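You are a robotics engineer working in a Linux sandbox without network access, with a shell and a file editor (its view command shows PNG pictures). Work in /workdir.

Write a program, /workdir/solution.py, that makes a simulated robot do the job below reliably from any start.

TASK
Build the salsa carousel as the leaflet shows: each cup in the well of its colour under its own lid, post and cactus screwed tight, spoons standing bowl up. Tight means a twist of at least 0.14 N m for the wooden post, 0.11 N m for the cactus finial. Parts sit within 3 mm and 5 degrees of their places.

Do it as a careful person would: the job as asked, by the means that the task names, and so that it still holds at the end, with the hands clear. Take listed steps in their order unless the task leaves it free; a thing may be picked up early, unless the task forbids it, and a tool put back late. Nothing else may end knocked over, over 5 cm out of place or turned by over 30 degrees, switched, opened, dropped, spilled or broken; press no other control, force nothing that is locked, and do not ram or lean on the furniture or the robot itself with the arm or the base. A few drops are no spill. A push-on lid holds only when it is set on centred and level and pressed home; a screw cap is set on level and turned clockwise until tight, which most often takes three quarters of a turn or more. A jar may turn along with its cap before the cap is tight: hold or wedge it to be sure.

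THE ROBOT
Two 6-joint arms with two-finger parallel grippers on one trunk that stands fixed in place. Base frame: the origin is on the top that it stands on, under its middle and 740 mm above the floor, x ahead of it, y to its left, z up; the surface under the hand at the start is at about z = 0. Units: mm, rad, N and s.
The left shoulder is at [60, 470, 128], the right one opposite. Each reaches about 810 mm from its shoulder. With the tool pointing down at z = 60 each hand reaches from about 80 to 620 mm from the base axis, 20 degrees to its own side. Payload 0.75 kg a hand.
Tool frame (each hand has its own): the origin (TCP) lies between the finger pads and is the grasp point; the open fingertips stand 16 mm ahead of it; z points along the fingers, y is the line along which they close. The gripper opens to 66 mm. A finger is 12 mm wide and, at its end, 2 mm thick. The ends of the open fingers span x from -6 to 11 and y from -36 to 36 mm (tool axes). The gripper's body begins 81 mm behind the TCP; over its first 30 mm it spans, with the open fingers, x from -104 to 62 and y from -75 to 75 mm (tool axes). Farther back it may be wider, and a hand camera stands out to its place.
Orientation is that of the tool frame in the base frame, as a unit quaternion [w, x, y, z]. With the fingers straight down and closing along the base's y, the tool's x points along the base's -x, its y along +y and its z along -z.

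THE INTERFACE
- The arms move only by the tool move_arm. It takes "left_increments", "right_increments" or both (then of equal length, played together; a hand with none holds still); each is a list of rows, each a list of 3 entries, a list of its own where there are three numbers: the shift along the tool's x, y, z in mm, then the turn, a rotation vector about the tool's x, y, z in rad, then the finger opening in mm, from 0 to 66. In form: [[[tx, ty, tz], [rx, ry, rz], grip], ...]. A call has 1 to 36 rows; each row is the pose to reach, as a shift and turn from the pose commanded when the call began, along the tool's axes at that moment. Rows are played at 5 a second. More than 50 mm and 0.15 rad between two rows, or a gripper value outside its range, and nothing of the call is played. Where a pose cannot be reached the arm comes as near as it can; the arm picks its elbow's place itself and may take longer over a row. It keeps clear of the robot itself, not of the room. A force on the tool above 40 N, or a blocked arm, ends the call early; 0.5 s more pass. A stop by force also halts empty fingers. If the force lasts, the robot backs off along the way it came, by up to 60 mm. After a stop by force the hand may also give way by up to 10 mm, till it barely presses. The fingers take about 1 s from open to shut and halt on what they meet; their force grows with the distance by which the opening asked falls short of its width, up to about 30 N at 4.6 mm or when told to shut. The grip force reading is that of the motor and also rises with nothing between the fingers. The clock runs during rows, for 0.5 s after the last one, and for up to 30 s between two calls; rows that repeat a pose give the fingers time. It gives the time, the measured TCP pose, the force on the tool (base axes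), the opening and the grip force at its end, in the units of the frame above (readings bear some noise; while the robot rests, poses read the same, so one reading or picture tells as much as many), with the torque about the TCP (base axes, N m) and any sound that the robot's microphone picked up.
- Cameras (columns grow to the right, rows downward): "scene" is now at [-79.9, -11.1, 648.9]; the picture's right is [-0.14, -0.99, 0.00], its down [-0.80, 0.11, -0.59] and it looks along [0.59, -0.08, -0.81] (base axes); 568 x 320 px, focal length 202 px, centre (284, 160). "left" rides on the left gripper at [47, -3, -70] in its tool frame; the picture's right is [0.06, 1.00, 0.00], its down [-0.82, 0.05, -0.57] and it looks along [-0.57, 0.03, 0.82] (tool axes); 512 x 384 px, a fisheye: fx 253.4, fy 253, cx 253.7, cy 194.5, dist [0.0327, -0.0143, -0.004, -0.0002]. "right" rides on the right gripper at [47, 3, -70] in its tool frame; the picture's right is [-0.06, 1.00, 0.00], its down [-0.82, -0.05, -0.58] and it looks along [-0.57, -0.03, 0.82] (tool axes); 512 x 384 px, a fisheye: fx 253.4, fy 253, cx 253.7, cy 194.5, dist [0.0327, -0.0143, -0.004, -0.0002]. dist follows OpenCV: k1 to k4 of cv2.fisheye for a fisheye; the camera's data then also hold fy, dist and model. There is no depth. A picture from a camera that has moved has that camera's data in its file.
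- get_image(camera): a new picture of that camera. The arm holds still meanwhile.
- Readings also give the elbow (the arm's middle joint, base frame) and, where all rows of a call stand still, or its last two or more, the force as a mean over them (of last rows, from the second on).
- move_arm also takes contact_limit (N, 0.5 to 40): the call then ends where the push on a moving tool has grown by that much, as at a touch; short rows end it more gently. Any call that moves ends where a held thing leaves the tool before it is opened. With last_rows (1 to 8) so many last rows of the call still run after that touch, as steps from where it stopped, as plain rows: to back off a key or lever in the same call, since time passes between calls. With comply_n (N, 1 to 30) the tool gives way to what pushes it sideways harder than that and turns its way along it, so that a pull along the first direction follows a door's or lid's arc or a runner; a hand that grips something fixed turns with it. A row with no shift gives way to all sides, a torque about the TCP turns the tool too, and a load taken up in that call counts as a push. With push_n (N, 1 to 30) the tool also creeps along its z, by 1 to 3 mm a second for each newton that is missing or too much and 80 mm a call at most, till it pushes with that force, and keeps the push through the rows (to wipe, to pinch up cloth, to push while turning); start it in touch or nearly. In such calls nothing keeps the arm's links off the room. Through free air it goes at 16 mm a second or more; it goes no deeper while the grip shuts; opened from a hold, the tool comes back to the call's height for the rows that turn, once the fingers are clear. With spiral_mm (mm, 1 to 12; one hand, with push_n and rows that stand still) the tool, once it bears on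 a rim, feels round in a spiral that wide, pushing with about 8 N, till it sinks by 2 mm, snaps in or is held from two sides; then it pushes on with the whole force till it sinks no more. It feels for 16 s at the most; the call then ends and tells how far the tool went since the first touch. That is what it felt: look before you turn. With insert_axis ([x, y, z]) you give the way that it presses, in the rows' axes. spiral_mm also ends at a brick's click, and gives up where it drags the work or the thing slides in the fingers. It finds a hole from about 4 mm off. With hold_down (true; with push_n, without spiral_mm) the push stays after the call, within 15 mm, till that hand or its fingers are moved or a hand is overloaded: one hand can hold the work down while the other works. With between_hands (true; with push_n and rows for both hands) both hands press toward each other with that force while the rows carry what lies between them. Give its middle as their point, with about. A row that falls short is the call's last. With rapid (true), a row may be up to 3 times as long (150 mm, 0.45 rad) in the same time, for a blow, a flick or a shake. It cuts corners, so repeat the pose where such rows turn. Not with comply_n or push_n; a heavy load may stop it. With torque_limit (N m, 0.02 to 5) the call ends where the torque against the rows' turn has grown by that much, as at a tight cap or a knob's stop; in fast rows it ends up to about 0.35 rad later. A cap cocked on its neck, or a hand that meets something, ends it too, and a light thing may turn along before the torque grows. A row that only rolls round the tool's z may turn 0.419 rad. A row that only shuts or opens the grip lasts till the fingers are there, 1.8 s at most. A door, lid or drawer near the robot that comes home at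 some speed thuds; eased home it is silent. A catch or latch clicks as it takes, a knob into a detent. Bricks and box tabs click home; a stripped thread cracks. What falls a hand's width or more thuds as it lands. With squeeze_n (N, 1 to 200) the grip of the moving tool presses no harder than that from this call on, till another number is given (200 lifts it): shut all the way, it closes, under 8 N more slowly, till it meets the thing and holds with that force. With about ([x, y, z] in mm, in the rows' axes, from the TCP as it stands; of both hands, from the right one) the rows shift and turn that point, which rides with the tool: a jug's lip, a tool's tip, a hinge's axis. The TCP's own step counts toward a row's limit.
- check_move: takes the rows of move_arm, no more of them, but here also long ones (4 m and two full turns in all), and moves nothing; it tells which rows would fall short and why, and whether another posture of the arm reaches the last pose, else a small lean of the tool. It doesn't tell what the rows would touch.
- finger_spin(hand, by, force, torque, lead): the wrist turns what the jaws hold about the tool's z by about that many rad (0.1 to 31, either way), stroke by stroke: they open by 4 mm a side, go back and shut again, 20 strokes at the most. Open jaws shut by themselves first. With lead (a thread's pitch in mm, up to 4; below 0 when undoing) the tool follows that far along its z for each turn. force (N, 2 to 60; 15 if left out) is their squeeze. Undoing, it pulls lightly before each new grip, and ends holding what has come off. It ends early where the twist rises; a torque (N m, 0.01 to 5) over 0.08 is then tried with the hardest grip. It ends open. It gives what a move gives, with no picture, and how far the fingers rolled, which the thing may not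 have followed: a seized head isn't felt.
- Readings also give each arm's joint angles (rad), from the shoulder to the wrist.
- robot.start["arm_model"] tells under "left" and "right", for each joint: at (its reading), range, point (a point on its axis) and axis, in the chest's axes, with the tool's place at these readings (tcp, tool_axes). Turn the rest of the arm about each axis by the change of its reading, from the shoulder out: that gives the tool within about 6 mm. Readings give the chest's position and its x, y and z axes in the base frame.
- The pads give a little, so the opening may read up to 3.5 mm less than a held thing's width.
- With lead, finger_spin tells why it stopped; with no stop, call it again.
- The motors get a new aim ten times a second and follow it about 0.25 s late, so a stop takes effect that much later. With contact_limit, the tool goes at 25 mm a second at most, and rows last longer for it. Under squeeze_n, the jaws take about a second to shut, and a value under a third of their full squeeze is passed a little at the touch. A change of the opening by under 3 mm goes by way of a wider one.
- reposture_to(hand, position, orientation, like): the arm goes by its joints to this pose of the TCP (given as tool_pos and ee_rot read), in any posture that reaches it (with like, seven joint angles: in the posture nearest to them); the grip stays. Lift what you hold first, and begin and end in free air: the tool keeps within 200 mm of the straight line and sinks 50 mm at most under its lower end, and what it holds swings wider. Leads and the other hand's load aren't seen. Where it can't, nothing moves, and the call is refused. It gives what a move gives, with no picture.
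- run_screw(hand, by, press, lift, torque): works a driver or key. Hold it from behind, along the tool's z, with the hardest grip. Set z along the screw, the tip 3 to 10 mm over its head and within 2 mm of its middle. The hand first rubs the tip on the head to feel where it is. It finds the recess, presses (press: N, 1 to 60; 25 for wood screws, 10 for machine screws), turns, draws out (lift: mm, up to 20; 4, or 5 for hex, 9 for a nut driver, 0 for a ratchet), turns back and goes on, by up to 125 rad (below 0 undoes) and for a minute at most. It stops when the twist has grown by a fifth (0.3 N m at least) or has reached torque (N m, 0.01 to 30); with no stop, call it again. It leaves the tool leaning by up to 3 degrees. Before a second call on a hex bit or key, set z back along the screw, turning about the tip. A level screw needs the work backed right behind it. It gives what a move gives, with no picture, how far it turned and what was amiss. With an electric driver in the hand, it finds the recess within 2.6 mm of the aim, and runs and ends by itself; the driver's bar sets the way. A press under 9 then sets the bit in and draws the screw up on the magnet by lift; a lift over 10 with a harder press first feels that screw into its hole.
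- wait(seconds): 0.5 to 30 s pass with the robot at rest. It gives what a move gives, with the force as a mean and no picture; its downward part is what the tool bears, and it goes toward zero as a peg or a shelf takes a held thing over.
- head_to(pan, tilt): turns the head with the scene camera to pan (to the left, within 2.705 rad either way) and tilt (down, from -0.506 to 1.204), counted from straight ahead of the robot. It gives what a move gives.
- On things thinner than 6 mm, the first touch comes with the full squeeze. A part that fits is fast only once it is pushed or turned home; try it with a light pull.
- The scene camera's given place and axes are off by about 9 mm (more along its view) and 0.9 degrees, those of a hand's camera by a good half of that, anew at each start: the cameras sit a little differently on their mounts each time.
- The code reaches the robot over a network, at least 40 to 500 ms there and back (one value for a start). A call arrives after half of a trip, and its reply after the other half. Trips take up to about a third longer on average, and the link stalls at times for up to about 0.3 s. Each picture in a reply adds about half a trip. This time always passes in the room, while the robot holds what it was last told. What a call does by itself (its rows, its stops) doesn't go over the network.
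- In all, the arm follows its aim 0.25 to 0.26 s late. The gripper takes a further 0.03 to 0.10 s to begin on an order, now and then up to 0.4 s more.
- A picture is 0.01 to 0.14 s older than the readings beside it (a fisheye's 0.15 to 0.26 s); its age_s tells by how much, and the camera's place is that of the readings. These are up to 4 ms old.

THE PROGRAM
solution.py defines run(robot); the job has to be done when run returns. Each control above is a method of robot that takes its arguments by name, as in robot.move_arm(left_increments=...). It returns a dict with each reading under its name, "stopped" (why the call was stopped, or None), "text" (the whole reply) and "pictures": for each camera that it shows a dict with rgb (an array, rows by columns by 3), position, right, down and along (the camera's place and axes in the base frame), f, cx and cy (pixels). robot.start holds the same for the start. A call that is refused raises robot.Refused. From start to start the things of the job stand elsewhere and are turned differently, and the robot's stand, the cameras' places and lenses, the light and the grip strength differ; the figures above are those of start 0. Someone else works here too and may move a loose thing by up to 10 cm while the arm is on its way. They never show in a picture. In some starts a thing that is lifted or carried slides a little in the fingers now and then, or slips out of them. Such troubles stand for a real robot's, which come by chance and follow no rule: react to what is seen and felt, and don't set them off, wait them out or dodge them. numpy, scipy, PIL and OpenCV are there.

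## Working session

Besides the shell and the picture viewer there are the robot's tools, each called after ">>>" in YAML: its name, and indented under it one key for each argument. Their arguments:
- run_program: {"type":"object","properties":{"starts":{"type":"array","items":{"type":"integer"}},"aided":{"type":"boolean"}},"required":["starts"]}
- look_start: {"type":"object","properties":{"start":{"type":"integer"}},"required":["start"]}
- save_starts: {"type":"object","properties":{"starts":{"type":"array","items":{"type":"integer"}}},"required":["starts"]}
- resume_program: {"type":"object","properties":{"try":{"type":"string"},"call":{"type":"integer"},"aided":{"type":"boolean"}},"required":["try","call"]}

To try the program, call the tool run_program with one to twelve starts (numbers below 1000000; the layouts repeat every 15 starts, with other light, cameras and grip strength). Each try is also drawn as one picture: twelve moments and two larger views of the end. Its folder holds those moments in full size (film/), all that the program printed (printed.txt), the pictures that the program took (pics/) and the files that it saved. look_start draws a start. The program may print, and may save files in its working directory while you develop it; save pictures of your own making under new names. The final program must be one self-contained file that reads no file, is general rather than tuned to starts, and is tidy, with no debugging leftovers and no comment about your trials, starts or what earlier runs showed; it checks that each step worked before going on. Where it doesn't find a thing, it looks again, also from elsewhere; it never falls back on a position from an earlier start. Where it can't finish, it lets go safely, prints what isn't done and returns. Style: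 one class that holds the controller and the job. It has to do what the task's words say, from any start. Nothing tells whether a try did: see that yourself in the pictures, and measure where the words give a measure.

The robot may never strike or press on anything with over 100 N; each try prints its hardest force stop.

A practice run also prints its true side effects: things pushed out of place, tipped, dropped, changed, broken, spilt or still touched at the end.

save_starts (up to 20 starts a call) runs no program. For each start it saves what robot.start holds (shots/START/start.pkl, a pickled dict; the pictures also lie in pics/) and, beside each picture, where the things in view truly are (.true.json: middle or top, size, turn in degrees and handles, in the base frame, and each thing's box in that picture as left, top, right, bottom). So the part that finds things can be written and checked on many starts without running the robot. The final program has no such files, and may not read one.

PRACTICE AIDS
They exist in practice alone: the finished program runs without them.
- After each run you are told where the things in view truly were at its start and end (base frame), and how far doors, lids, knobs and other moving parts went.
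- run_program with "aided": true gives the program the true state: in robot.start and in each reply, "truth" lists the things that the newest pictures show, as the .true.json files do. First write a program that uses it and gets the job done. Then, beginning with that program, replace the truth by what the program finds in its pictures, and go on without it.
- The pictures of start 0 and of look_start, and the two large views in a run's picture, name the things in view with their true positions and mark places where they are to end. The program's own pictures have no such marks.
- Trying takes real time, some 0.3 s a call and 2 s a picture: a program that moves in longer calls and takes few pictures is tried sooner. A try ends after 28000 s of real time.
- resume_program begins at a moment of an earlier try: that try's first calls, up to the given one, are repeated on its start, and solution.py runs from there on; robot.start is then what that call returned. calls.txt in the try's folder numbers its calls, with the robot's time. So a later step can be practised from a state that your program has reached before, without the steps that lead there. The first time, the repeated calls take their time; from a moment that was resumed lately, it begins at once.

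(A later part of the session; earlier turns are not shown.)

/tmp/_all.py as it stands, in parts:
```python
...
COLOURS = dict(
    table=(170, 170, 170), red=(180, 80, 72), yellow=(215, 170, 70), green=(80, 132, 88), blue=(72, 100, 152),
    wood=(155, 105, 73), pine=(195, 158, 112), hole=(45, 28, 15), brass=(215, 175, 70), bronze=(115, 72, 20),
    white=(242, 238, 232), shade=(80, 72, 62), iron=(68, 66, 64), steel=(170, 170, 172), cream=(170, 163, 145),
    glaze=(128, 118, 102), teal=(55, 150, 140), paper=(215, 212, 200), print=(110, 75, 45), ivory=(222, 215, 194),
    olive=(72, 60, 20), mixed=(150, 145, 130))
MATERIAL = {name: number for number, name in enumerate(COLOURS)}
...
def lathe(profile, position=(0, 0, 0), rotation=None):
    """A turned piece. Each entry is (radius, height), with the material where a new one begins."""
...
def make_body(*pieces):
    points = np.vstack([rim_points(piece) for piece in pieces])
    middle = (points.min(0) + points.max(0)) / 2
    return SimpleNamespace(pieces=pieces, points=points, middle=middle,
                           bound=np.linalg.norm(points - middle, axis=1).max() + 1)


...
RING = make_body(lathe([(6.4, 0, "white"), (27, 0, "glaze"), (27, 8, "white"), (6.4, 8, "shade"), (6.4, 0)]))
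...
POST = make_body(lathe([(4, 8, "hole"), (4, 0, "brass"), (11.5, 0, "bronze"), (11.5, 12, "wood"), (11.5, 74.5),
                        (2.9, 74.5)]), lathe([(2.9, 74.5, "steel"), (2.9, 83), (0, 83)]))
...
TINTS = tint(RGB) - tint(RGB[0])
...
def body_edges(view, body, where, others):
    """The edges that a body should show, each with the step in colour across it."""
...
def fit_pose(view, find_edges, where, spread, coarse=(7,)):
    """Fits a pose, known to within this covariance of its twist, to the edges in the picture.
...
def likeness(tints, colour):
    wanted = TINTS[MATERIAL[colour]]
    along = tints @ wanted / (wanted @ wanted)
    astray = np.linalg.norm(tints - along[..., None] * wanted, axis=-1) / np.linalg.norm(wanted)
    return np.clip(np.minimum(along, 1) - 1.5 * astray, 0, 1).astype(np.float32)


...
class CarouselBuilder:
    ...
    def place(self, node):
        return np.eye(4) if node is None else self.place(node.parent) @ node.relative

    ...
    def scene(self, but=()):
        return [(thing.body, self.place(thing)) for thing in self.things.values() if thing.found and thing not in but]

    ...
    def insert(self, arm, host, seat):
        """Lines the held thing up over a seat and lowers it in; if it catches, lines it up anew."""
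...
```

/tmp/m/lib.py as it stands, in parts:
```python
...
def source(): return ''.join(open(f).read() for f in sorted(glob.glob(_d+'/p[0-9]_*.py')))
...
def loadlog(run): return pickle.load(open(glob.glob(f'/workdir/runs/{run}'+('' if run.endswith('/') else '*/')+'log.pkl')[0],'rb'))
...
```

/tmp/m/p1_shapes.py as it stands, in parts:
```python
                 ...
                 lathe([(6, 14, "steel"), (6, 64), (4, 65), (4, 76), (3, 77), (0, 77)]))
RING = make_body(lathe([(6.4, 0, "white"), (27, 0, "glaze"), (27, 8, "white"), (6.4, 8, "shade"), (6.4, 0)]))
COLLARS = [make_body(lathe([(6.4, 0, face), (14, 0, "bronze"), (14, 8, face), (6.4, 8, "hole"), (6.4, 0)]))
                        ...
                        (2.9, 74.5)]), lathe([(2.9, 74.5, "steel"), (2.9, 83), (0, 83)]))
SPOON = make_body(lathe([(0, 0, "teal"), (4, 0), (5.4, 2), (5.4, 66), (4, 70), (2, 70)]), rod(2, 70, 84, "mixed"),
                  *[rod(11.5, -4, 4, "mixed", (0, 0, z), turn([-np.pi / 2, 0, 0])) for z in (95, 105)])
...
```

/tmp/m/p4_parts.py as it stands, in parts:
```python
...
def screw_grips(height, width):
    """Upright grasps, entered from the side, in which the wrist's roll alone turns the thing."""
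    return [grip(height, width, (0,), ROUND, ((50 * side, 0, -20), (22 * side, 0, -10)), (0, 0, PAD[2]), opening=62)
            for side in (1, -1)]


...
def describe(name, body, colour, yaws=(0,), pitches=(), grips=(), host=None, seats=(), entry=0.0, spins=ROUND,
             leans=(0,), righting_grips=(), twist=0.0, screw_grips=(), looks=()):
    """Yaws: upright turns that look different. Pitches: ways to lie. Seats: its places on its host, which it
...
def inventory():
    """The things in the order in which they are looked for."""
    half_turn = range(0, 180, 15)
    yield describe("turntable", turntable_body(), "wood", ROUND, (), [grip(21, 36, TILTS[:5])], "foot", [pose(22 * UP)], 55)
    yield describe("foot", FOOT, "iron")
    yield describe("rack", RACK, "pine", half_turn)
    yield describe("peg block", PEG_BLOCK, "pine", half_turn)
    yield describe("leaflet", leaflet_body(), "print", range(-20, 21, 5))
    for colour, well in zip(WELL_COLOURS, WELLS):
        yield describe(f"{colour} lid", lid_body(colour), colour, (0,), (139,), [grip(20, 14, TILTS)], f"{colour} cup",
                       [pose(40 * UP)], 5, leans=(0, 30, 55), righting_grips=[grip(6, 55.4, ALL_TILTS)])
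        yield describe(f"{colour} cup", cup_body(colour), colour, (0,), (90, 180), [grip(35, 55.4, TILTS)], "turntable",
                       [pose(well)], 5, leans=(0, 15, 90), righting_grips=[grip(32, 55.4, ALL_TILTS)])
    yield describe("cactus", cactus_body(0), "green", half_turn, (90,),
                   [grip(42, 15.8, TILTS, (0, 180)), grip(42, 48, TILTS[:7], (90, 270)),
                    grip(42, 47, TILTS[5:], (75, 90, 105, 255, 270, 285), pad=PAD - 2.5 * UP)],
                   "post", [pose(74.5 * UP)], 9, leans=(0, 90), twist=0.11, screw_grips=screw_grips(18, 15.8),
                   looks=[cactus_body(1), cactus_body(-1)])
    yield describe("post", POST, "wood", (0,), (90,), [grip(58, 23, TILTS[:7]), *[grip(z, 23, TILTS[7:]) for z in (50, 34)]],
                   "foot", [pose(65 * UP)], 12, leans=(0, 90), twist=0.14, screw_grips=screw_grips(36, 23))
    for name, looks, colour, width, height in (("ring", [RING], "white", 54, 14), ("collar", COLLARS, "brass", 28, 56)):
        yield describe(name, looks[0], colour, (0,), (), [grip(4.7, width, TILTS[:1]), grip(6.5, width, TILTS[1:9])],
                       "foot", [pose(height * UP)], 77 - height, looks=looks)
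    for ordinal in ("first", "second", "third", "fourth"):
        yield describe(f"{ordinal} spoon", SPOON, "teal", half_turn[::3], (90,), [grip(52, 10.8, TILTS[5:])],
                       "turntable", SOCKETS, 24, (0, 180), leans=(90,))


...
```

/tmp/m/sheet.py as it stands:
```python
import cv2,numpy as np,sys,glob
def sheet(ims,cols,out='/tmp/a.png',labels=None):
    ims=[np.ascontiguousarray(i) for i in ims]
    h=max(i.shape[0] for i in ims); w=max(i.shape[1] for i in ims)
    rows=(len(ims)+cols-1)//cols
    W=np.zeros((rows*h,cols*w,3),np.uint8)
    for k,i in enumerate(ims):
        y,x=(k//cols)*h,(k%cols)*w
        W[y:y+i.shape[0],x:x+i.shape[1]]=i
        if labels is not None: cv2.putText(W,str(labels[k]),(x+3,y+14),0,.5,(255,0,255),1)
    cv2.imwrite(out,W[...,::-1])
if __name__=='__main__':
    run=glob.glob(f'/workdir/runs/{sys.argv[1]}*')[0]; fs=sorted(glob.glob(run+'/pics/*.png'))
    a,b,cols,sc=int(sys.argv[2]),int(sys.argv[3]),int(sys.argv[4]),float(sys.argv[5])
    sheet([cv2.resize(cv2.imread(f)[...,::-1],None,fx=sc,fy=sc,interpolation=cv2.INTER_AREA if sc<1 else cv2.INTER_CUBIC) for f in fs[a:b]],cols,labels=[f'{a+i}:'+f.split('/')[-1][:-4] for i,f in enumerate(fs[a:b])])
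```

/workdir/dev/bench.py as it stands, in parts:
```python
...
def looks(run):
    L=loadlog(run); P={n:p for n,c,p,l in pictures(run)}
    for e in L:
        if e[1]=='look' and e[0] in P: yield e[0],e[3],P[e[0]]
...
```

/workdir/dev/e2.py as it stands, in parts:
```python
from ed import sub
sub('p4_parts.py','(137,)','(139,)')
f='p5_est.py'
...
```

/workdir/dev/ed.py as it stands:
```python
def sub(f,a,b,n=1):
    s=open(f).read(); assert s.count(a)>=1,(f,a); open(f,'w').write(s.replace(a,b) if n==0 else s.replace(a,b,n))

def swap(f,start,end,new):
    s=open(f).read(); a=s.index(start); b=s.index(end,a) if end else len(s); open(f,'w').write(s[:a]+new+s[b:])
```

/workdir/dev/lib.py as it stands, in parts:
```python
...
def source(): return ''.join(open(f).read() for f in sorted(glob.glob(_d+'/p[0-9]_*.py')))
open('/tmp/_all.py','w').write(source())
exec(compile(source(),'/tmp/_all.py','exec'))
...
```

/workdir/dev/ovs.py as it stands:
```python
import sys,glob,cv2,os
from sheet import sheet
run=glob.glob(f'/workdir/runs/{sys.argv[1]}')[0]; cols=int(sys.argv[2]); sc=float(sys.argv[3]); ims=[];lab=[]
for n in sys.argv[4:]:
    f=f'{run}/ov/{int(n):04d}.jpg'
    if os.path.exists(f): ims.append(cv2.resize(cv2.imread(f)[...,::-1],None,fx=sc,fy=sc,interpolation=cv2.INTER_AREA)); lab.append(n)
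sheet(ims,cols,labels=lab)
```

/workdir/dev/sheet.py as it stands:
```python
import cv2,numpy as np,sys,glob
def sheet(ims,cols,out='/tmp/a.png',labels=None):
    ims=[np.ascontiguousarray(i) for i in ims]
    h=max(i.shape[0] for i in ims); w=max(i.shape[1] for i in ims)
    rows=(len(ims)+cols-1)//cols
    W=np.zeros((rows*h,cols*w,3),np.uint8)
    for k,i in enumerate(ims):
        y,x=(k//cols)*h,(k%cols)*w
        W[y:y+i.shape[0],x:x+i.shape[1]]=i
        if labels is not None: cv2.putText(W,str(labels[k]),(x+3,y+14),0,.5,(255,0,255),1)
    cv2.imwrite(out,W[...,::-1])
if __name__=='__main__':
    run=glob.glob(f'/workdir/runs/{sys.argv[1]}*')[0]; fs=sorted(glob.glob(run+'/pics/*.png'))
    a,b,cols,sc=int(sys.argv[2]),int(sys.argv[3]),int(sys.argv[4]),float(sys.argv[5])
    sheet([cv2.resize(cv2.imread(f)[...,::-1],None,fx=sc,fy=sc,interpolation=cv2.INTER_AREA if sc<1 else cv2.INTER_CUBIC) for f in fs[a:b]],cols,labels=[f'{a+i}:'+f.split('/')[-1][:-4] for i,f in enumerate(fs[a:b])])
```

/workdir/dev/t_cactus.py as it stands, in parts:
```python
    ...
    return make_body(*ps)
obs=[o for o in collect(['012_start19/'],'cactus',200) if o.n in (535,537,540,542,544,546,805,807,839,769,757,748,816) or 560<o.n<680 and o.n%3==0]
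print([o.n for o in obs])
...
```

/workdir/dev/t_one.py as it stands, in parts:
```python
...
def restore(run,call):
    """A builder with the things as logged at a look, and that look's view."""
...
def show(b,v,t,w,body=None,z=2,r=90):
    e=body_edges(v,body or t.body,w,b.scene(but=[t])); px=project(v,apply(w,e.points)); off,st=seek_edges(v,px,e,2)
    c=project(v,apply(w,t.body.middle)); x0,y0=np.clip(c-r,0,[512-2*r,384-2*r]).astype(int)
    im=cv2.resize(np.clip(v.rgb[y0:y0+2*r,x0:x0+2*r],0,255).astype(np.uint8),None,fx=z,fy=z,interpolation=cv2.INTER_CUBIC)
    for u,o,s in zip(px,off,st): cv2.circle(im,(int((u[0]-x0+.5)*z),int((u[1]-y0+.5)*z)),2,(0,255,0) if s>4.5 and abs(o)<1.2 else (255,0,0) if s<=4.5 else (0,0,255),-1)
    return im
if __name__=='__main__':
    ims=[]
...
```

View /tmp/a.png

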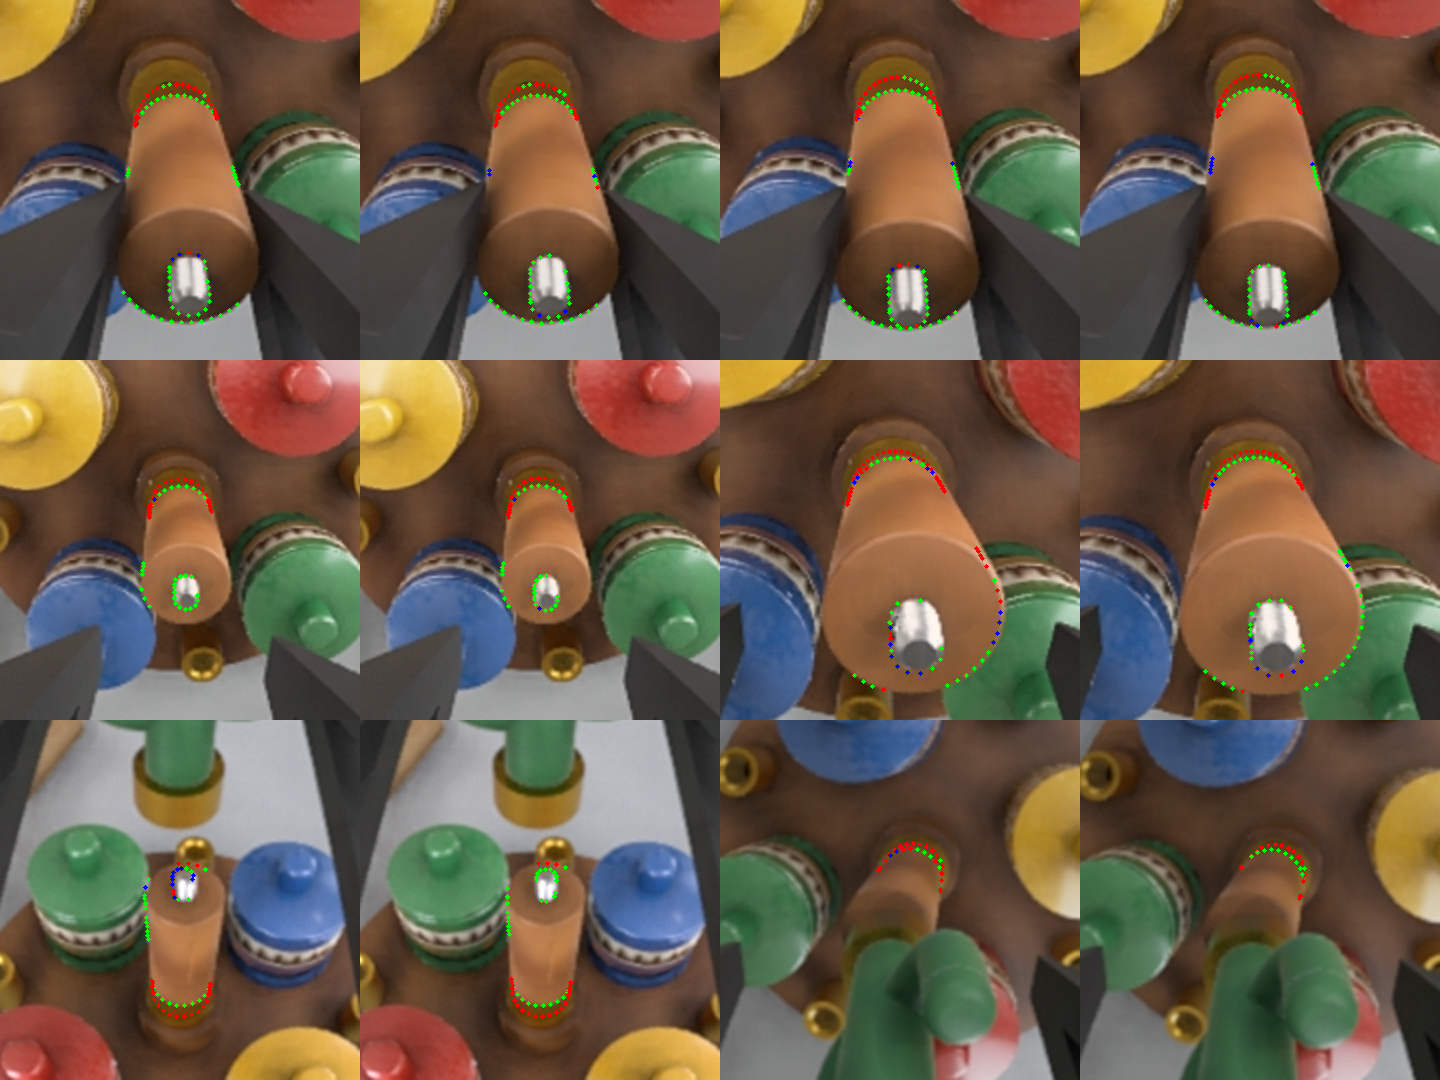

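```bash
cd /workdir/runs; f=014_start35/dev.txt; sed -n '49,56p;72,77p;348,362p;800,820p;846,878p;950,970p' $f | grep -v "play\|SITS" | cut -c1-260; echo; f=014_start43/dev.txt; sed -n '316,330p;380,392p' $f | cut -c1-260;  sed -n '44,56p' 014_start34/dev.txt | cut -c1-260
```

```text
[35] look left ['ring'] True peg block:1.00/0.4/0.1 post:0.84/2.1/0.6 ring:0.71/0.6/0.1 FAIL:  ring err [ 7.   6.4 -0. ] tilt 0/0.0 yaws [-89.0, 162.0, None, None]
[37] look left ['ring'] True peg block:0.94/0.3/0.1 post:0.87/2.0/0.4 ring:0.70/0.7/0.3 FAIL:  ring err [ 6.9  6.5 -0. ] tilt 0/0.0 yaws [-89.0, 162.0, None, None]
[40] look left ['ring'] False peg block:1.00/0.2/0.1 post:0.80/0.6/0.2 FAIL:ring  ring err [ 7.4  7.9 -0. ] tilt 0/0.1 yaws [-89.0, 162.0, None, None]
[40] SETBACK RuntimeError('the ring is not in the hand as it should be') pick < fit < advance < logged
[55] look left ['ring'] True peg block:0.94/0.2/0.1 post:0.82/1.4/0.3 ring:0.70/0.3/0.2 FAIL:  ring err [ 6.9  6.8 -0.5] tilt 0/0.2 yaws [-89.0, 162.0, None, None]
[58] look left ['ring'] False peg block:0.98/0.2/0.1 post:0.74/0.4/0.2 FAIL:ring  ring err [ 6.4  7.4 -0.1] tilt 0/0.2 yaws [-89.0, 162.0, None, None]
[58] SETBACK RuntimeError('the ring is not in the hand as it should be') pick < fit < advance < logged
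[285] look left ['blue lid'] False turntable:0.66/0.9/0.2 blue cup:1.00/0.4/0.3 green cup:0.80/0.9/0.5 FAIL:blue lid  blue lid err [  4.5 -86.6  -0. ] tilt 0/0.0 yaws [-89.0, -169.0, None, None]
[285] LOSE blue lid
[285] search left blue lid True [450.3 111.8   0. ] 1.0
[285] SETBACK RuntimeError('the blue lid is not where it was') reach_for < pick < fit < advance < logged
[285] PLAN blue lid ('left', 2.2, 12) cpu 1.6
[287] look left ['blue lid'] False turntable:0.85/0.8/0.4 green cup:0.79/0.8/0.5 FAIL:blue lid  blue lid err [  4.8 -39.3  -0. ] tilt 0/0.0 yaws [-89.0, -169.0, None, None]
[287] LOSE blue lid
[287] search left blue lid True [451.5 155.6   0. ] 1.0
[287] SETBACK RuntimeError('the blue lid is not where it was') reach_for < pick < fit < advance < logged
[287] PLAN blue lid ('left', 2.1, 12) cpu 0.8
[289] look left ['blue lid'] True turntable:0.74/0.8/0.0 blue lid:0.95/0.4/0.1 green cup:0.62/0.3/0.3 FAIL:  blue lid err [ 4.4  4.8 -0. ] tilt 0/0.0 yaws [-89.0, -169.0, None, None]
[665] look right ['second spoon'] True rack:1.00/1.8/2.4!14 second spoon:0.98/0.5/0.2 third spoon:1.00/0.7/0.6 fourth spoon:1.00/0.6/0.4 first spoon:0.96/1.2/0.3 FAIL:  yaws [-91.0, -170.0, None, None]
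[667] look right ['second spoon'] True rack:1.00/1.4/0.6 second spoon:1.00/0.3/0.3 third spoon:1.00/0.6/0.2 fourth spoon:1.00/0.6/0.2 FAIL:  yaws [-91.0, -170.0, None, None]
[670] look right ['second spoon'] False rack:0.99/1.5/0.3 third spoon:1.00/0.7/0.2 fourth spoon:0.96/0.4/0.3 FAIL:  yaws [-91.0, -170.0, None, None]
[670] SETBACK RuntimeError('the second spoon is not where it was') reach_for < pick < fit < advance < logged
[672] PLAN second spoon ('right', 5.2, 36) cpu 2.0
[674] look right ['second spoon'] True rack:0.89/1.3/0.2 second spoon:0.95/0.3/0.3 third spoon:1.00/0.4/0.3 fourth spoon:1.00/0.4/0.2 first spoon:0.95/0.1/0.3 FAIL:  yaws [-91.0, -170.0, None, None]
[676] look right ['second spoon'] True rack:1.00/1.5/0.2 second spoon:0.98/0.5/0.2 third spoon:0.98/0.4/0.2 fourth spoon:1.00/0.5/0.0 FAIL:  yaws [-91.0, -170.0, None, None]
[678] look right ['second spoon'] False rack:1.00/1.1/0.2 third spoon:1.00/0.9/0.3 fourth spoon:0.96/0.4/0.3 FAIL:  yaws [-91.0, -170.0, None, None]
[678] SETBACK RuntimeError('the second spoon is not where it was') reach_for < pick < fit < advance < logged
[680] PLAN second spoon ('right', 5.8, 36) cpu 1.6
[701] PLAN third spoon ('right', 6.2, 36) cpu 2.1
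[704] look right ['third spoon'] True rack:1.00/1.1/0.3 third spoon:1.00/0.2/0.2 fourth spoon:1.00/0.4/0.4 FAIL:  yaws [-91.0, -170.0, None, None]
[706] look right ['third spoon'] True rack:1.00/1.1/0.3 third spoon:1.00/0.4/0.3 fourth spoon:1.00/0.5/0.2 FAIL:  yaws [-91.0, -170.0, None, None]
[708] look right ['third spoon'] False rack:1.00/1.0/0.2 fourth spoon:1.00/0.9/0.2 FAIL:  yaws [-91.0, -170.0, None, None]
[708] SETBACK RuntimeError('the third spoon is not where it was') reach_for < pick < fit < advance < logged
[710] PLAN third spoon ('right', 6.8, 36) cpu 2.3
[712] look right ['third spoon'] True rack:1.00/0.8/0.3 third spoon:1.00/0.3/0.3 fourth spoon:1.00/0.4/0.2 FAIL:  yaws [-91.0, -170.0, None, None]
[714] look right ['third spoon'] True rack:1.00/1.1/0.2 third spoon:0.97/0.4/0.0 fourth spoon:1.00/0.4/0.2 FAIL:  yaws [-91.0, -170.0, None, None]
[718] look right ['third spoon'] False rack:1.00/0.8/0.1 fourth spoon:0.98/0.7/0.1 FAIL:  yaws [-91.0, -170.0, None, None]
[718] SETBACK RuntimeError('the third spoon is not where it was') reach_for < pick < fit < advance < logged
[720] PLAN third spoon ('right', 6.7, 36) cpu 1.7
[722] look right ['third spoon'] True rack:1.00/0.9/0.2 third spoon:1.00/0.2/0.3 fourth spoon:1.00/0.3/0.2 FAIL:  yaws [-91.0, -170.0, None, None]
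[724] look right ['third spoon'] True rack:1.00/0.9/0.1 third spoon:1.00/0.6/0.3 fourth spoon:1.00/0.5/0.1 FAIL:  yaws [-91.0, -170.0, None, None]
[726] look right ['third spoon'] False rack:1.00/0.9/0.2 fourth spoon:1.00/0.6/0.1 FAIL:  yaws [-91.0, -170.0, None, None]
[726] SETBACK RuntimeError('the third spoon is not where it was') reach_for < pick < fit < advance < logged
[728] PLAN third spoon ('right', 8.1, 36) cpu 1.9
[789] look right ['fourth spoon'] True rack:0.96/0.6/0.3 turntable:0.82/0.9/0.3 fourth spoon:1.00/0.3/0.2 third spoon:1.00/0.4/0.2 green cup:0.76/0.7/0.2 green lid:0.95/1.2/0.5 red cup:0.78/0.8/0.7 blue cup:0.85/0.2/0.2 collar:0.86/0.2/0.0 FAIL:post  yaws [-91
[791] look right ['fourth spoon'] True rack:1.00/0.4/0.5 fourth spoon:0.94/0.2/0.2 turntable:0.86/0.7/0.4 third spoon:1.00/0.4/0.2 green cup:0.80/0.2/0.2 green lid:0.96/0.9/0.5 blue cup:0.94/0.1/0.2 FAIL:  yaws [-91.0, 56.0, None, None]
[793] look right ['fourth spoon'] False rack:1.00/0.7/0.4 turntable:0.82/0.6/0.5 third spoon:0.91/0.2/0.1 green cup:0.73/0.1/0.3 green lid:0.87/0.7/0.2 FAIL:  yaws [-91.0, 56.0, None, None]
[793] SETBACK RuntimeError('the fourth spoon is not where it was') reach_for < pick < fit < advance < logged
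[795] PLAN fourth spoon ('right', 5.9, 36) cpu 2.3
[797] look right ['fourth spoon'] True rack:0.99/0.2/0.2 turntable:0.79/0.6/0.5 fourth spoon:0.90/0.3/0.3 third spoon:1.00/0.2/0.1 green cup:0.82/0.3/0.1 green lid:0.97/0.8/0.6 red cup:0.79/0.6/0.5 blue cup:0.85/0.2/0.2 collar:0.88/0.2/0.1 FAIL:post  yaws [-91
[799] look right ['fourth spoon'] True rack:1.00/0.5/0.6 fourth spoon:1.00/0.4/0.2 turntable:0.86/0.8/0.4 third spoon:0.96/0.3/0.1 green cup:0.77/0.2/0.4 green lid:1.00/0.7/0.4 blue cup:0.90/0.1/0.2 FAIL:  yaws [-91.0, 56.0, None, None]
[803] look right ['fourth spoon'] False rack:1.00/0.6/0.4 turntable:0.84/0.5/0.6 third spoon:0.95/0.3/0.1 green cup:0.77/0.1/0.2 green lid:1.00/0.6/0.2 FAIL:  yaws [-91.0, 56.0, None, None]
[803] SETBACK RuntimeError('the fourth spoon is not where it was') reach_for < pick < fit < advance < logged

[258]   play r 10 at [ 350.6 -432.6   34.3] miss [ 1.7  0.4  1.  -0.  -0.1 -0.3] w 34.5 F [ 1.4 -2.4  4. ] Tz 0.16  j5 -108.9 -108.2
[259]   play r 7 at [ 349.9 -433.1   33.3] miss [ 1.  -0.1 -0.1 -0.   0.1  0.3] w 34.5 F [ 1.7 -0.8  5.2] Tz 0.11  j5 -109.4 -108.7
[260] look right ['yellow lid'] True yellow lid:0.99/0.2/0.4 FAIL:  yellow lid err [-5.2 -1.1 -0. ] tilt 0/0.0 yaws [118.0, 119.0, None, None]
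[261]   play r 0 at [ 349.8 -433.    33.1] miss [ 0.3  0.2 -0.1 -0.1 -0.3  0.1] w 13.4 F [ 1.7 -0.6  4.9] Tz 0.14  j5 -109.7 -108.7
[262] TEXT move_arm stopped in row 9 (right hand): the held thing left the tool; the commanded pose is now the measured one ['stopped in row 9 (right hand): the held thing left the tool; the commanded pose is now the measured one']
[262] SETBACK RuntimeError('the right arm was stopped: stopped in row 9 (right hand): the held thing left the tool; the commanded pose is now the measured one') play < play < slide < pick < fit < advance
[263]   play r 0 at [ 349.  -433.2   62.3] miss [-0.  -0.  -0.1 -0.   0.  -0. ] w 0.0 F [ 2.  -1.4  0.4] Tz 0.1  j5 -104.9 -104.9
[263] LOSE yellow lid
[264]   play r 0 at [ 348.7 -433.2   62.3] miss [-0.4  0.  -0.  -0.   0.1  0. ] w 23.8 F [-2.6  0.6 -1.5] Tz -0.14  j5 -104.8 -104.9
[265]   play r 9 at [ 340.9 -456.7  116.6] miss [-1.4 -0.2 -0.6  0.1  0.1 -0.1] w 23.8 F [ 0.8  0.3 -7.5] Tz -0.12  j5 -102.8 -102.7
[266]   play r 16 at [ 351.4 -431.   163.2] miss [ 1.6  0.1 -0.7 -0.2  0.1 -0. ] w 65.8 F [-6.  -0.8 -3.9] Tz -0.01  j5 5.2 5.2
[267] look right ['yellow lid'] True first spoon:1.00/0.2/0.2 yellow lid:1.00/3.4/0.8 FAIL:  yellow lid err [-7.1 -0.8  0.1] tilt 0/0.8 yaws [118.0, 119.0, None, None]
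[267] INSPECT
[268]   play r 6 at [ 330.7 -469.2  252. ] miss [ 0.7  0.7  2.1  0.2 -0.4  0.1] w 65.8 F [ 1.6  0.7 -4.5] Tz -0.04  j5 -2.5 -2.7
[269]   play l 15 at [160.  194.3 206. ] miss [-1.  -0.4  0.2  0.6 -1.3  0. ] w 66.1 F [ 1.3 -1.6  4.7] Tz 0.05  j5 11.9 11.4
[311]   play r 6 at [159.8 190.3 105.5] miss [-0.3  0.1  0.5 -0.   0.   0. ] w 13.1 F [ 3.5 23.8  0.7] Tz -0.01 contact j5 9.0 8.9
[312]   play r 3 at [160.3 191.7 104.3] miss [ 0.2  1.4  2.3  0.7 -0.2  0.1] w 13.2 F [ 0.4 -3.7  2.8] Tz 0.01 contact j5 9.0 8.9
[312] LOWERED red lid [ 0.3  1.8 -0.6] 0.7
[313]   play r 2 at [160.  193.  103.9] miss [-0.2  1.4 -0.5  0.5 -0.1  0.1] w 13.2 F [1.5 9.7 5.8] Tz -0.03  j5 9.0 8.9
[314]   play r 0 at [157.9 193.5 102.8] miss [-2.1  0.5 -1.   0.1  0.1  0.2] w 24.2 F [ 0.6 14.6  5.4] Tz -0.03  j5 9.0 8.9
[315]   play r 9 at [150.8 157.9 154.4] miss [ 2.5 -0.6  3.8 -0.3  0.   0. ] w 24.6 F [ 2.7 18.2  0.1] Tz 0.0  j5 9.0 9.5
[316] look right ['red lid'] True turntable:0.73/0.2/0.4 yellow lid:1.00/0.5/0.2 green lid:0.65/0.5/0.2 green cup:0.63/0.3/0.3 red cup:0.67/0.6/0.6 red lid:0.64/1.3/1.0 FAIL:  red lid err [-5.6  0.3 -0.3] tilt 0/1.1 yaws [118.0, 118.0, None, None]
[316] SITS red lid False [ 1.1  2.8 -1.2] 1.0
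[316] SETBACK RuntimeError('the red lid does not sit in its place') confirm < fit < advance < logged
[316] SITS red lid False [ 1.1  2.8 -1.2] 1.0
[316] SITS red lid False [ 1.1  2.8 -1.2] 1.0
[316] SITS red lid False [ 1.1  2.8 -1.2] 1.0
[316] PLAN red lid ('left', 1.6, 0) cpu 1.7
[32] look right ['red cup'] True red cup:0.98/1.8/0.2 FAIL:  red cup err [5.  1.3 0. ] tilt 0/0.0 yaws [-170.0, -108.0, None, None]
[33]   play r 8 at [ 328.7 -469.1  249. ] miss [-1.3  0.7 -1.   0.2  0.2  0.2] w 65.9 F [-6.1  0.5 -5.7] Tz 0.03  j5 -1.9 -1.7
[34]   play l 8 at [333.9 406.9 191.1] miss [ 0.  -1.1 -0.4  0.3  0.2  0.1] w 66.0 F [0.1 0.2 4. ] Tz 0.05  j5 -10.7 -9.9
[35] look left ['post'] True post:0.87/1.3/0.2 ring:0.93/0.9/0.1 FAIL:  yaws [-170.0, -108.0, None, None]
[35] PLAN foot ('left', 1.7, 12) cpu 1.0
[36]   play l 19 at [399.1  19.  126.5] miss [-4.8 -4.   2.7  0.  -0.6  0.1] w 32.1 F [-10.3  12.8  -2.8] Tz 0.01  j5 -1.6 -1.6
[37] look left ['foot'] False yellow cup:0.76/1.7/0.7 red lid:1.00/1.3/0.2 FAIL:foot  foot err [ 17.2 -90.5  -0.5] tilt 0/0.0 yaws [-172.0, -108.0, None, None]
[37] LOSE foot
[37] search left foot True [404.6  97.3   0. ] 1.0
[37] SETBACK RuntimeError('the foot is not where it was') reach_for < choose_site < advance < logged
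[37] PLAN ring ('left', 3.4, 0) cpu 1.8
[38]   play l 21 at [270.5 403.1  79.2] miss [ 0.4 -1.5  1.5 -0.6 -0.6 -0.4] w 65.9 F [0.8 0.2 4.6] Tz 0.0  j5 -7.2 -6.7
[39] look left ['ring'] True turntable:0.98/0.6/0.2 peg block:1.00/0.4/0.1 post:0.82/1.3/0.7 ring:0.73/0.2/0.0 FAIL:  ring err [ 0.3  3.  -0. ] tilt 0/0.0 yaws [-172.0, -108.0, None, None]
```

```bash
cd /workdir/dev; python3 ovs.py 014_start35 3 0.66 37 40 58 667 670 708 793 285 287 2>&1 | tail -2
```

```text
(no output)
```

View /tmp/a.png

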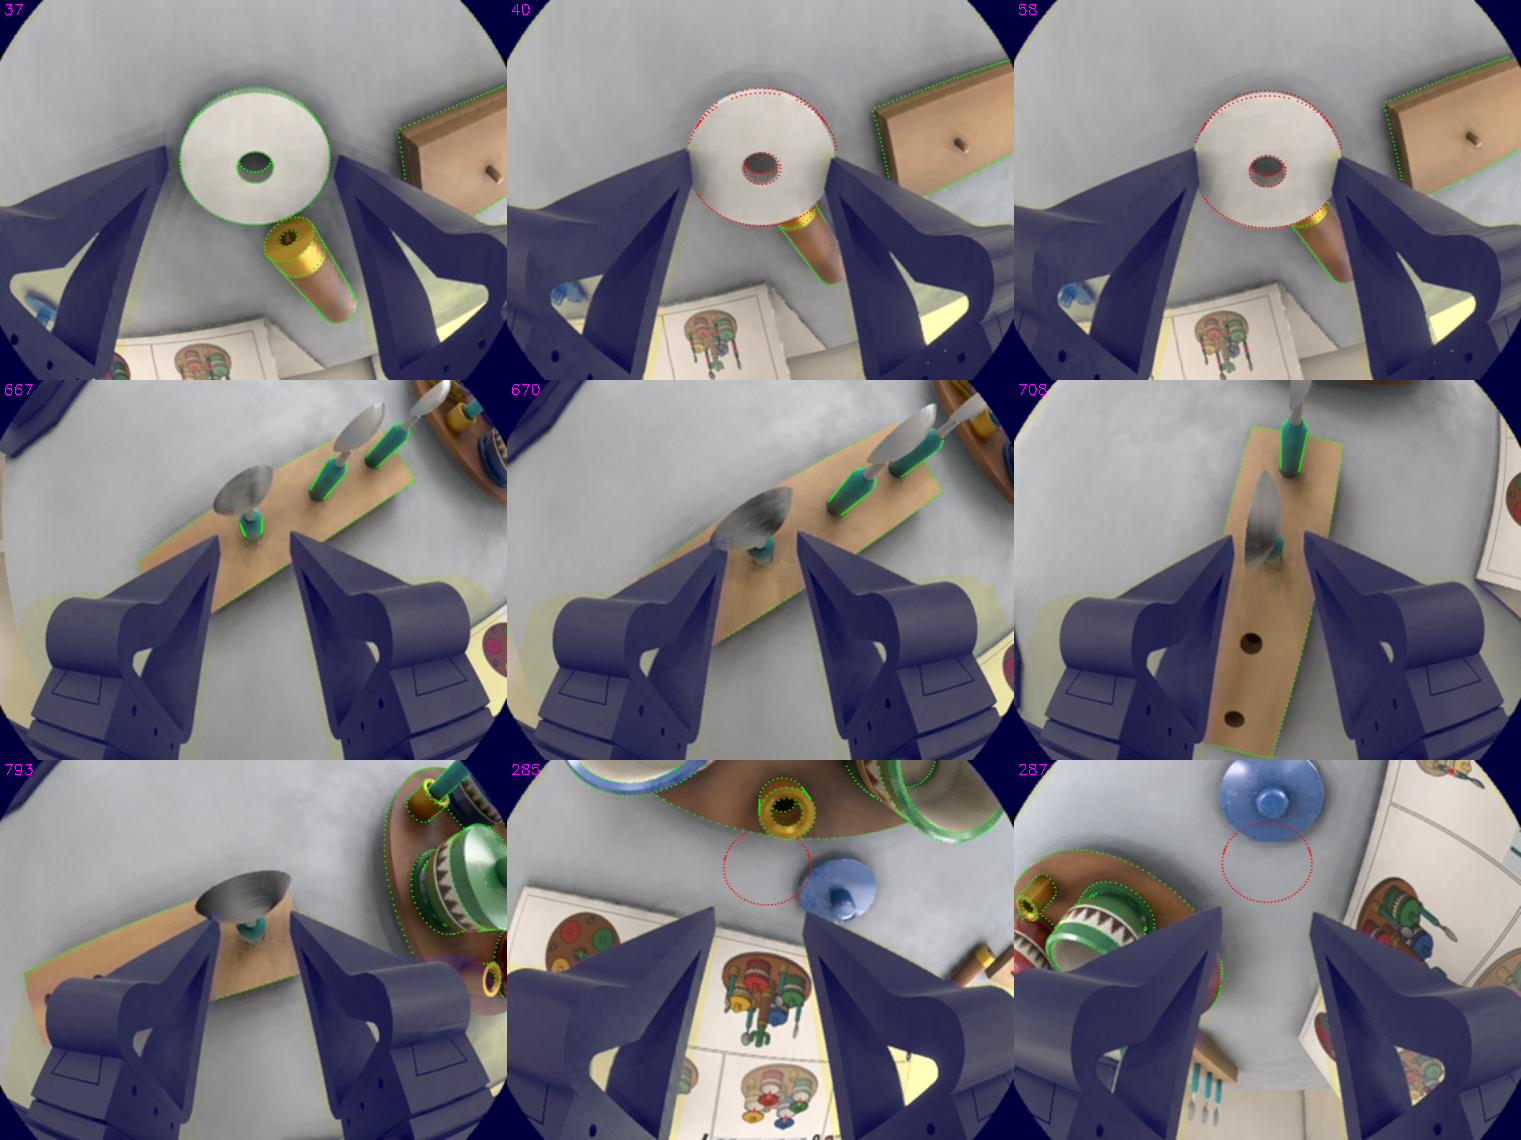

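```bash
cd /workdir/dev; cat > /tmp/t4.py <<'EOF'
import sys; sys.path.insert(0,'/workdir/dev')
import lib
src=lib.source().replace('olive=(72, 60, 20),','olive=(72, 60, 20), beech=(190, 130, 88),')
open('/tmp/_all.py','w').write(src); lib.__dict__['__name__']='lib'; exec(compile(src,'/tmp/_all.py','exec'),lib.__dict__)
from t_one import *
for c in ('wood','green','brass','teal','red','yellow','white'): print(c,{n:round(float(l),2) for n,l in zip(COLOURS,likeness(TINTS,c)) if l>0.05})
def post(w,f): return make_body(lathe([(4, 8, "hole"), (4, 0, "brass"), (11.5, 0, f), (11.5, 9, "bronze"), (11.5, 12, w), (11.5, 74.5),(2.9, 74.5)]), lathe([(2.9, 74.5, "steel"), (2.9, 83), (0, 83)]))
def ring(s): return make_body(lathe([(6.4, 0, "white"), (27, 0, s), (27, 8, "white"), (6.4, 8, "shade"), (6.4, 0)]))
V={'post':[POST,post('beech','bronze'),post('beech','mixed'),post('wood','mixed')],'ring':[RING,ring('white'),ring('mixed')]}
R={n:[] for n in V}; ims=[]
for run,step in (('014_start30/',2),('014_start43/',2),('014_start35/',3),('014_start34/',3),('012_start19/',3),('010_start20/',2),('013_start4/',2),('013_start5/',2)):
    for e in [e for e in loadlog(run) if e[1]=='look' and not (run=='014_start43/' and e[0]>378)][::step]:
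        todo=[n for n in V if n in e[3]['things'] and e[3]['things'][n][1] is not None and np.linalg.norm(e[3]['things'][n][0][:3,3]-e[3]['camera'][:3,3])<230]
        if not todo: continue
        try: b,v=restore(run,e[0])
        except Exception as x: continue
        for n in todo:
            w=e[3]['things'][n][0]; t=b.things[n]; o=b.scene(but=[t]); sp=np.diag([1,1,1,.02,.02,.02])**2
            a=[fit_pose(v,lambda at: body_edges(v,body,at,o),w,sp) for body in V[n]]
            R[n].append((run[-3:-1],e[0],w[2,3]>50 if n=='post' else e[3]['held']==n,[f.share for f in a],[len(body_edges(v,body,w,o).points) for body in V[n]]))
for n,r in R.items():
    for up in (False,True):
        for run in sorted({x[0] for x in r}):
            s=np.array([x[3] for x in r if x[2]==up and x[0]==run])
            if len(s): print(n,up,run,len(s),'mean',s.mean(0),'min',s.min(0),'minmax',s.max(1).min().round(2),np.mean([x[4] for x in r if x[2]==up and x[0]==run],0).round())
EOF
python3 /tmp/t4.py
```

```text
wood {'red': 0.3, 'yellow': 0.25, 'wood': 1.0, 'pine': 0.43, 'hole': 0.06, 'brass': 0.19, 'bronze': 0.53, 'cream': 0.08, 'glaze': 0.09, 'print': 0.71, 'olive': 0.06, 'beech': 0.82, 'mixed': 0.05}
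green {'green': 1.0}
brass {'yellow': 0.94, 'wood': 0.22, 'pine': 0.38, 'brass': 1.0, 'bronze': 0.39, 'cream': 0.14, 'print': 0.21, 'olive': 0.29, 'beech': 0.31}
teal {'teal': 1.0}
red {'red': 1.0, 'wood': 0.32, 'pine': 0.06, 'bronze': 0.1, 'print': 0.19, 'beech': 0.29}
yellow {'yellow': 1.0, 'wood': 0.27, 'pine': 0.42, 'brass': 0.94, 'bronze': 0.44, 'cream': 0.14, 'print': 0.25, 'olive': 0.28, 'beech': 0.36}
white {'white': 1.0, 'paper': 0.21}
post False 20 7 mean [0.55 0.56 0.57 0.57] min [0.53 0.54 0.56 0.54] minmax 0.56 [90. 94. 78. 78.]
post False 30 2 mean [0.87 0.93 0.92 0.86] min [0.87 0.89 0.9  0.86] minmax 0.9 [120. 122. 104. 104.]
post False 34 3 mean [0.81 0.82 0.8  0.79] min [0.74 0.73 0.72 0.73] minmax 0.74 [118. 121. 106. 106.]
post False 35 7 mean [0.81 0.81 0.81 0.82] min [0.77 0.77 0.71 0.71] minmax 0.77 [134. 136. 112. 112.]
post False 43 4 mean [0.87 0.84 0.79 0.84] min [0.84 0.67 0.55 0.82] minmax 0.88 [124. 126. 106. 106.]
post False t4 3 mean [0.84 0.79 0.75 0.81] min [0.81 0.78 0.72 0.76] minmax 0.81 [134. 137. 112. 112.]
post False t5 3 mean [0.87 0.87 0.88 0.89] min [0.85 0.86 0.86 0.87] minmax 0.87 [106. 108.  94.  94.]
post True 19 16 mean [0.68 0.7  0.68 0.67] min [0.33 0.33 0.   0.  ] minmax 0.33 [63. 91. 74. 48.]
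post True 30 12 mean [0.62 0.7  0.79 0.72] min [0.32 0.52 0.58 0.5 ] minmax 0.64 [ 86. 134. 114.  68.]
post True 34 15 mean [0.6  0.63 0.66 0.66] min [0.31 0.32 0.39 0.47] minmax 0.47 [65. 96. 79. 49.]
post True 35 13 mean [0.64 0.68 0.71 0.64] min [0.29 0.57 0.58 0.33] minmax 0.59 [ 82. 118.  99.  64.]
post True 43 4 mean [0.59 0.71 0.81 0.73] min [0.46 0.68 0.76 0.6 ] minmax 0.76 [ 92. 138. 118.  73.]
ring False 20 12 mean [0.21 0.19 0.18] min [0. 0. 0.] minmax 0.0 [83. 75. 62.]
ring False 30 3 mean [0.77 0.91 0.89] min [0.64 0.87 0.82] minmax 0.87 [133. 114.  88.]
ring False 34 2 mean [0.85 0.91 0.92] min [0.73 0.84 0.84] minmax 0.84 [108.  92.  74.]
ring False 35 3 mean [0.72 0.85 0.84] min [0.7  0.83 0.83] minmax 0.83 [172. 147. 117.]
ring False 43 3 mean [0.8  0.88 0.88] min [0.7  0.8  0.82] minmax 0.82 [142. 120.  95.]
ring False t4 4 mean [0.81 0.87 0.87] min [0.73 0.82 0.83] minmax 0.83 [154. 139. 116.]
ring False t5 2 mean [0.7  0.8  0.83] min [0.68 0.75 0.83] minmax 0.83 [161. 136. 106.]
ring True 30 1 mean [0.75 0.84 0.76] min [0.75 0.84 0.76] minmax 0.84 [ 96. 118.  79.]
ring True 34 1 mean [0.5  0.8  0.73] min [0.5  0.8  0.73] minmax 0.8 [174. 145. 108.]
ring True 35 2 mean [0.67 0.86 0.81] min [0.5  0.82 0.76] minmax 0.82 [140. 142. 102.]
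ring True 43 1 mean [0.59 0.72 0.59] min [0.59 0.72 0.59] minmax 0.72 [116. 126.  87.]
ring True t4 1 mean [0.75 0.84 0.79] min [0.75 0.84 0.79] minmax 0.84 [125. 141. 106.]
ring True t5 2 mean [0.62 0.84 0.77] min [0.5  0.84 0.76] minmax 0.84 [140. 134.  94.]
```

```bash
cd /workdir/dev; python3 - <<'EOF'
from ed import *
sub('p1_shapes.py','olive=(72, 60, 20),','olive=(72, 60, 20), beech=(190, 130, 88),')
swap('p1_shapes.py','RING = make_body','SPOON = make_body','''# How the sides of these parts look depends on the light, and on what the polished brass mirrors.
RINGS = [make_body(lathe([(6.4, 0, "white"), (27, 0, side), (27, 8, "white"), (6.4, 8, "shade"), (6.4, 0)]))
         for side in ("white", "glaze")]
COLLARS = [make_body(lathe([(6.4, 0, face), (14, 0, "bronze"), (14, 8, face), (6.4, 8, "hole"), (6.4, 0)]))
           for face in ("brass", "olive")]
POSTS = [make_body(lathe([(4, 8, "hole"), (4, 0, "brass"), (11.5, 0, ferrule), (11.5, 9, "bronze"), (11.5, 12, shaft),
                          (11.5, 74.5), (2.9, 74.5)]), lathe([(2.9, 74.5, "steel"), (2.9, 83), (0, 83)]))
         for ferrule, shaft in (("bronze", "wood"), ("mixed", "beech"))]
''')
sub('p4_parts.py','describe("post", POST, "wood"','describe("post", POSTS[0], "wood"')
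sub('p4_parts.py','screw_grips=screw_grips(36, 23))','screw_grips=screw_grips(36, 23), looks=POSTS)')
sub('p4_parts.py','("ring", [RING],','("ring", RINGS,')
EOF
cat > /tmp/t5.py <<'EOF'
import sys; sys.path.insert(0,'/workdir/dev')
from t_one import *
ims=[];lab=[]
for run,calls in (('014_start34/',(323,325,334,336,338,341,349,423,440,449)),('012_start19/',(444,454,527,542)),('014_start35/',(367,390,))):
    have=[e[0] for e in loadlog(run) if e[1]=='look']
    for c in calls:
        c=min(have,key=lambda h:abs(h-c)); b,v=restore(run,c); t=b.things['post']; w=b.place(t); body=t.looks[1]
        f=fit_pose(v,lambda at: body_edges(v,body,at,b.scene(but=[t])),w,np.diag([1,1,1,.02,.02,.02])**2); ims.append(show(b,v,t,f.pose,body)); lab.append(f'{c} {f.share:.2f}')
sheet(ims,4,labels=lab)
EOF
python3 /tmp/t5.py
```

```text
(no output)
```

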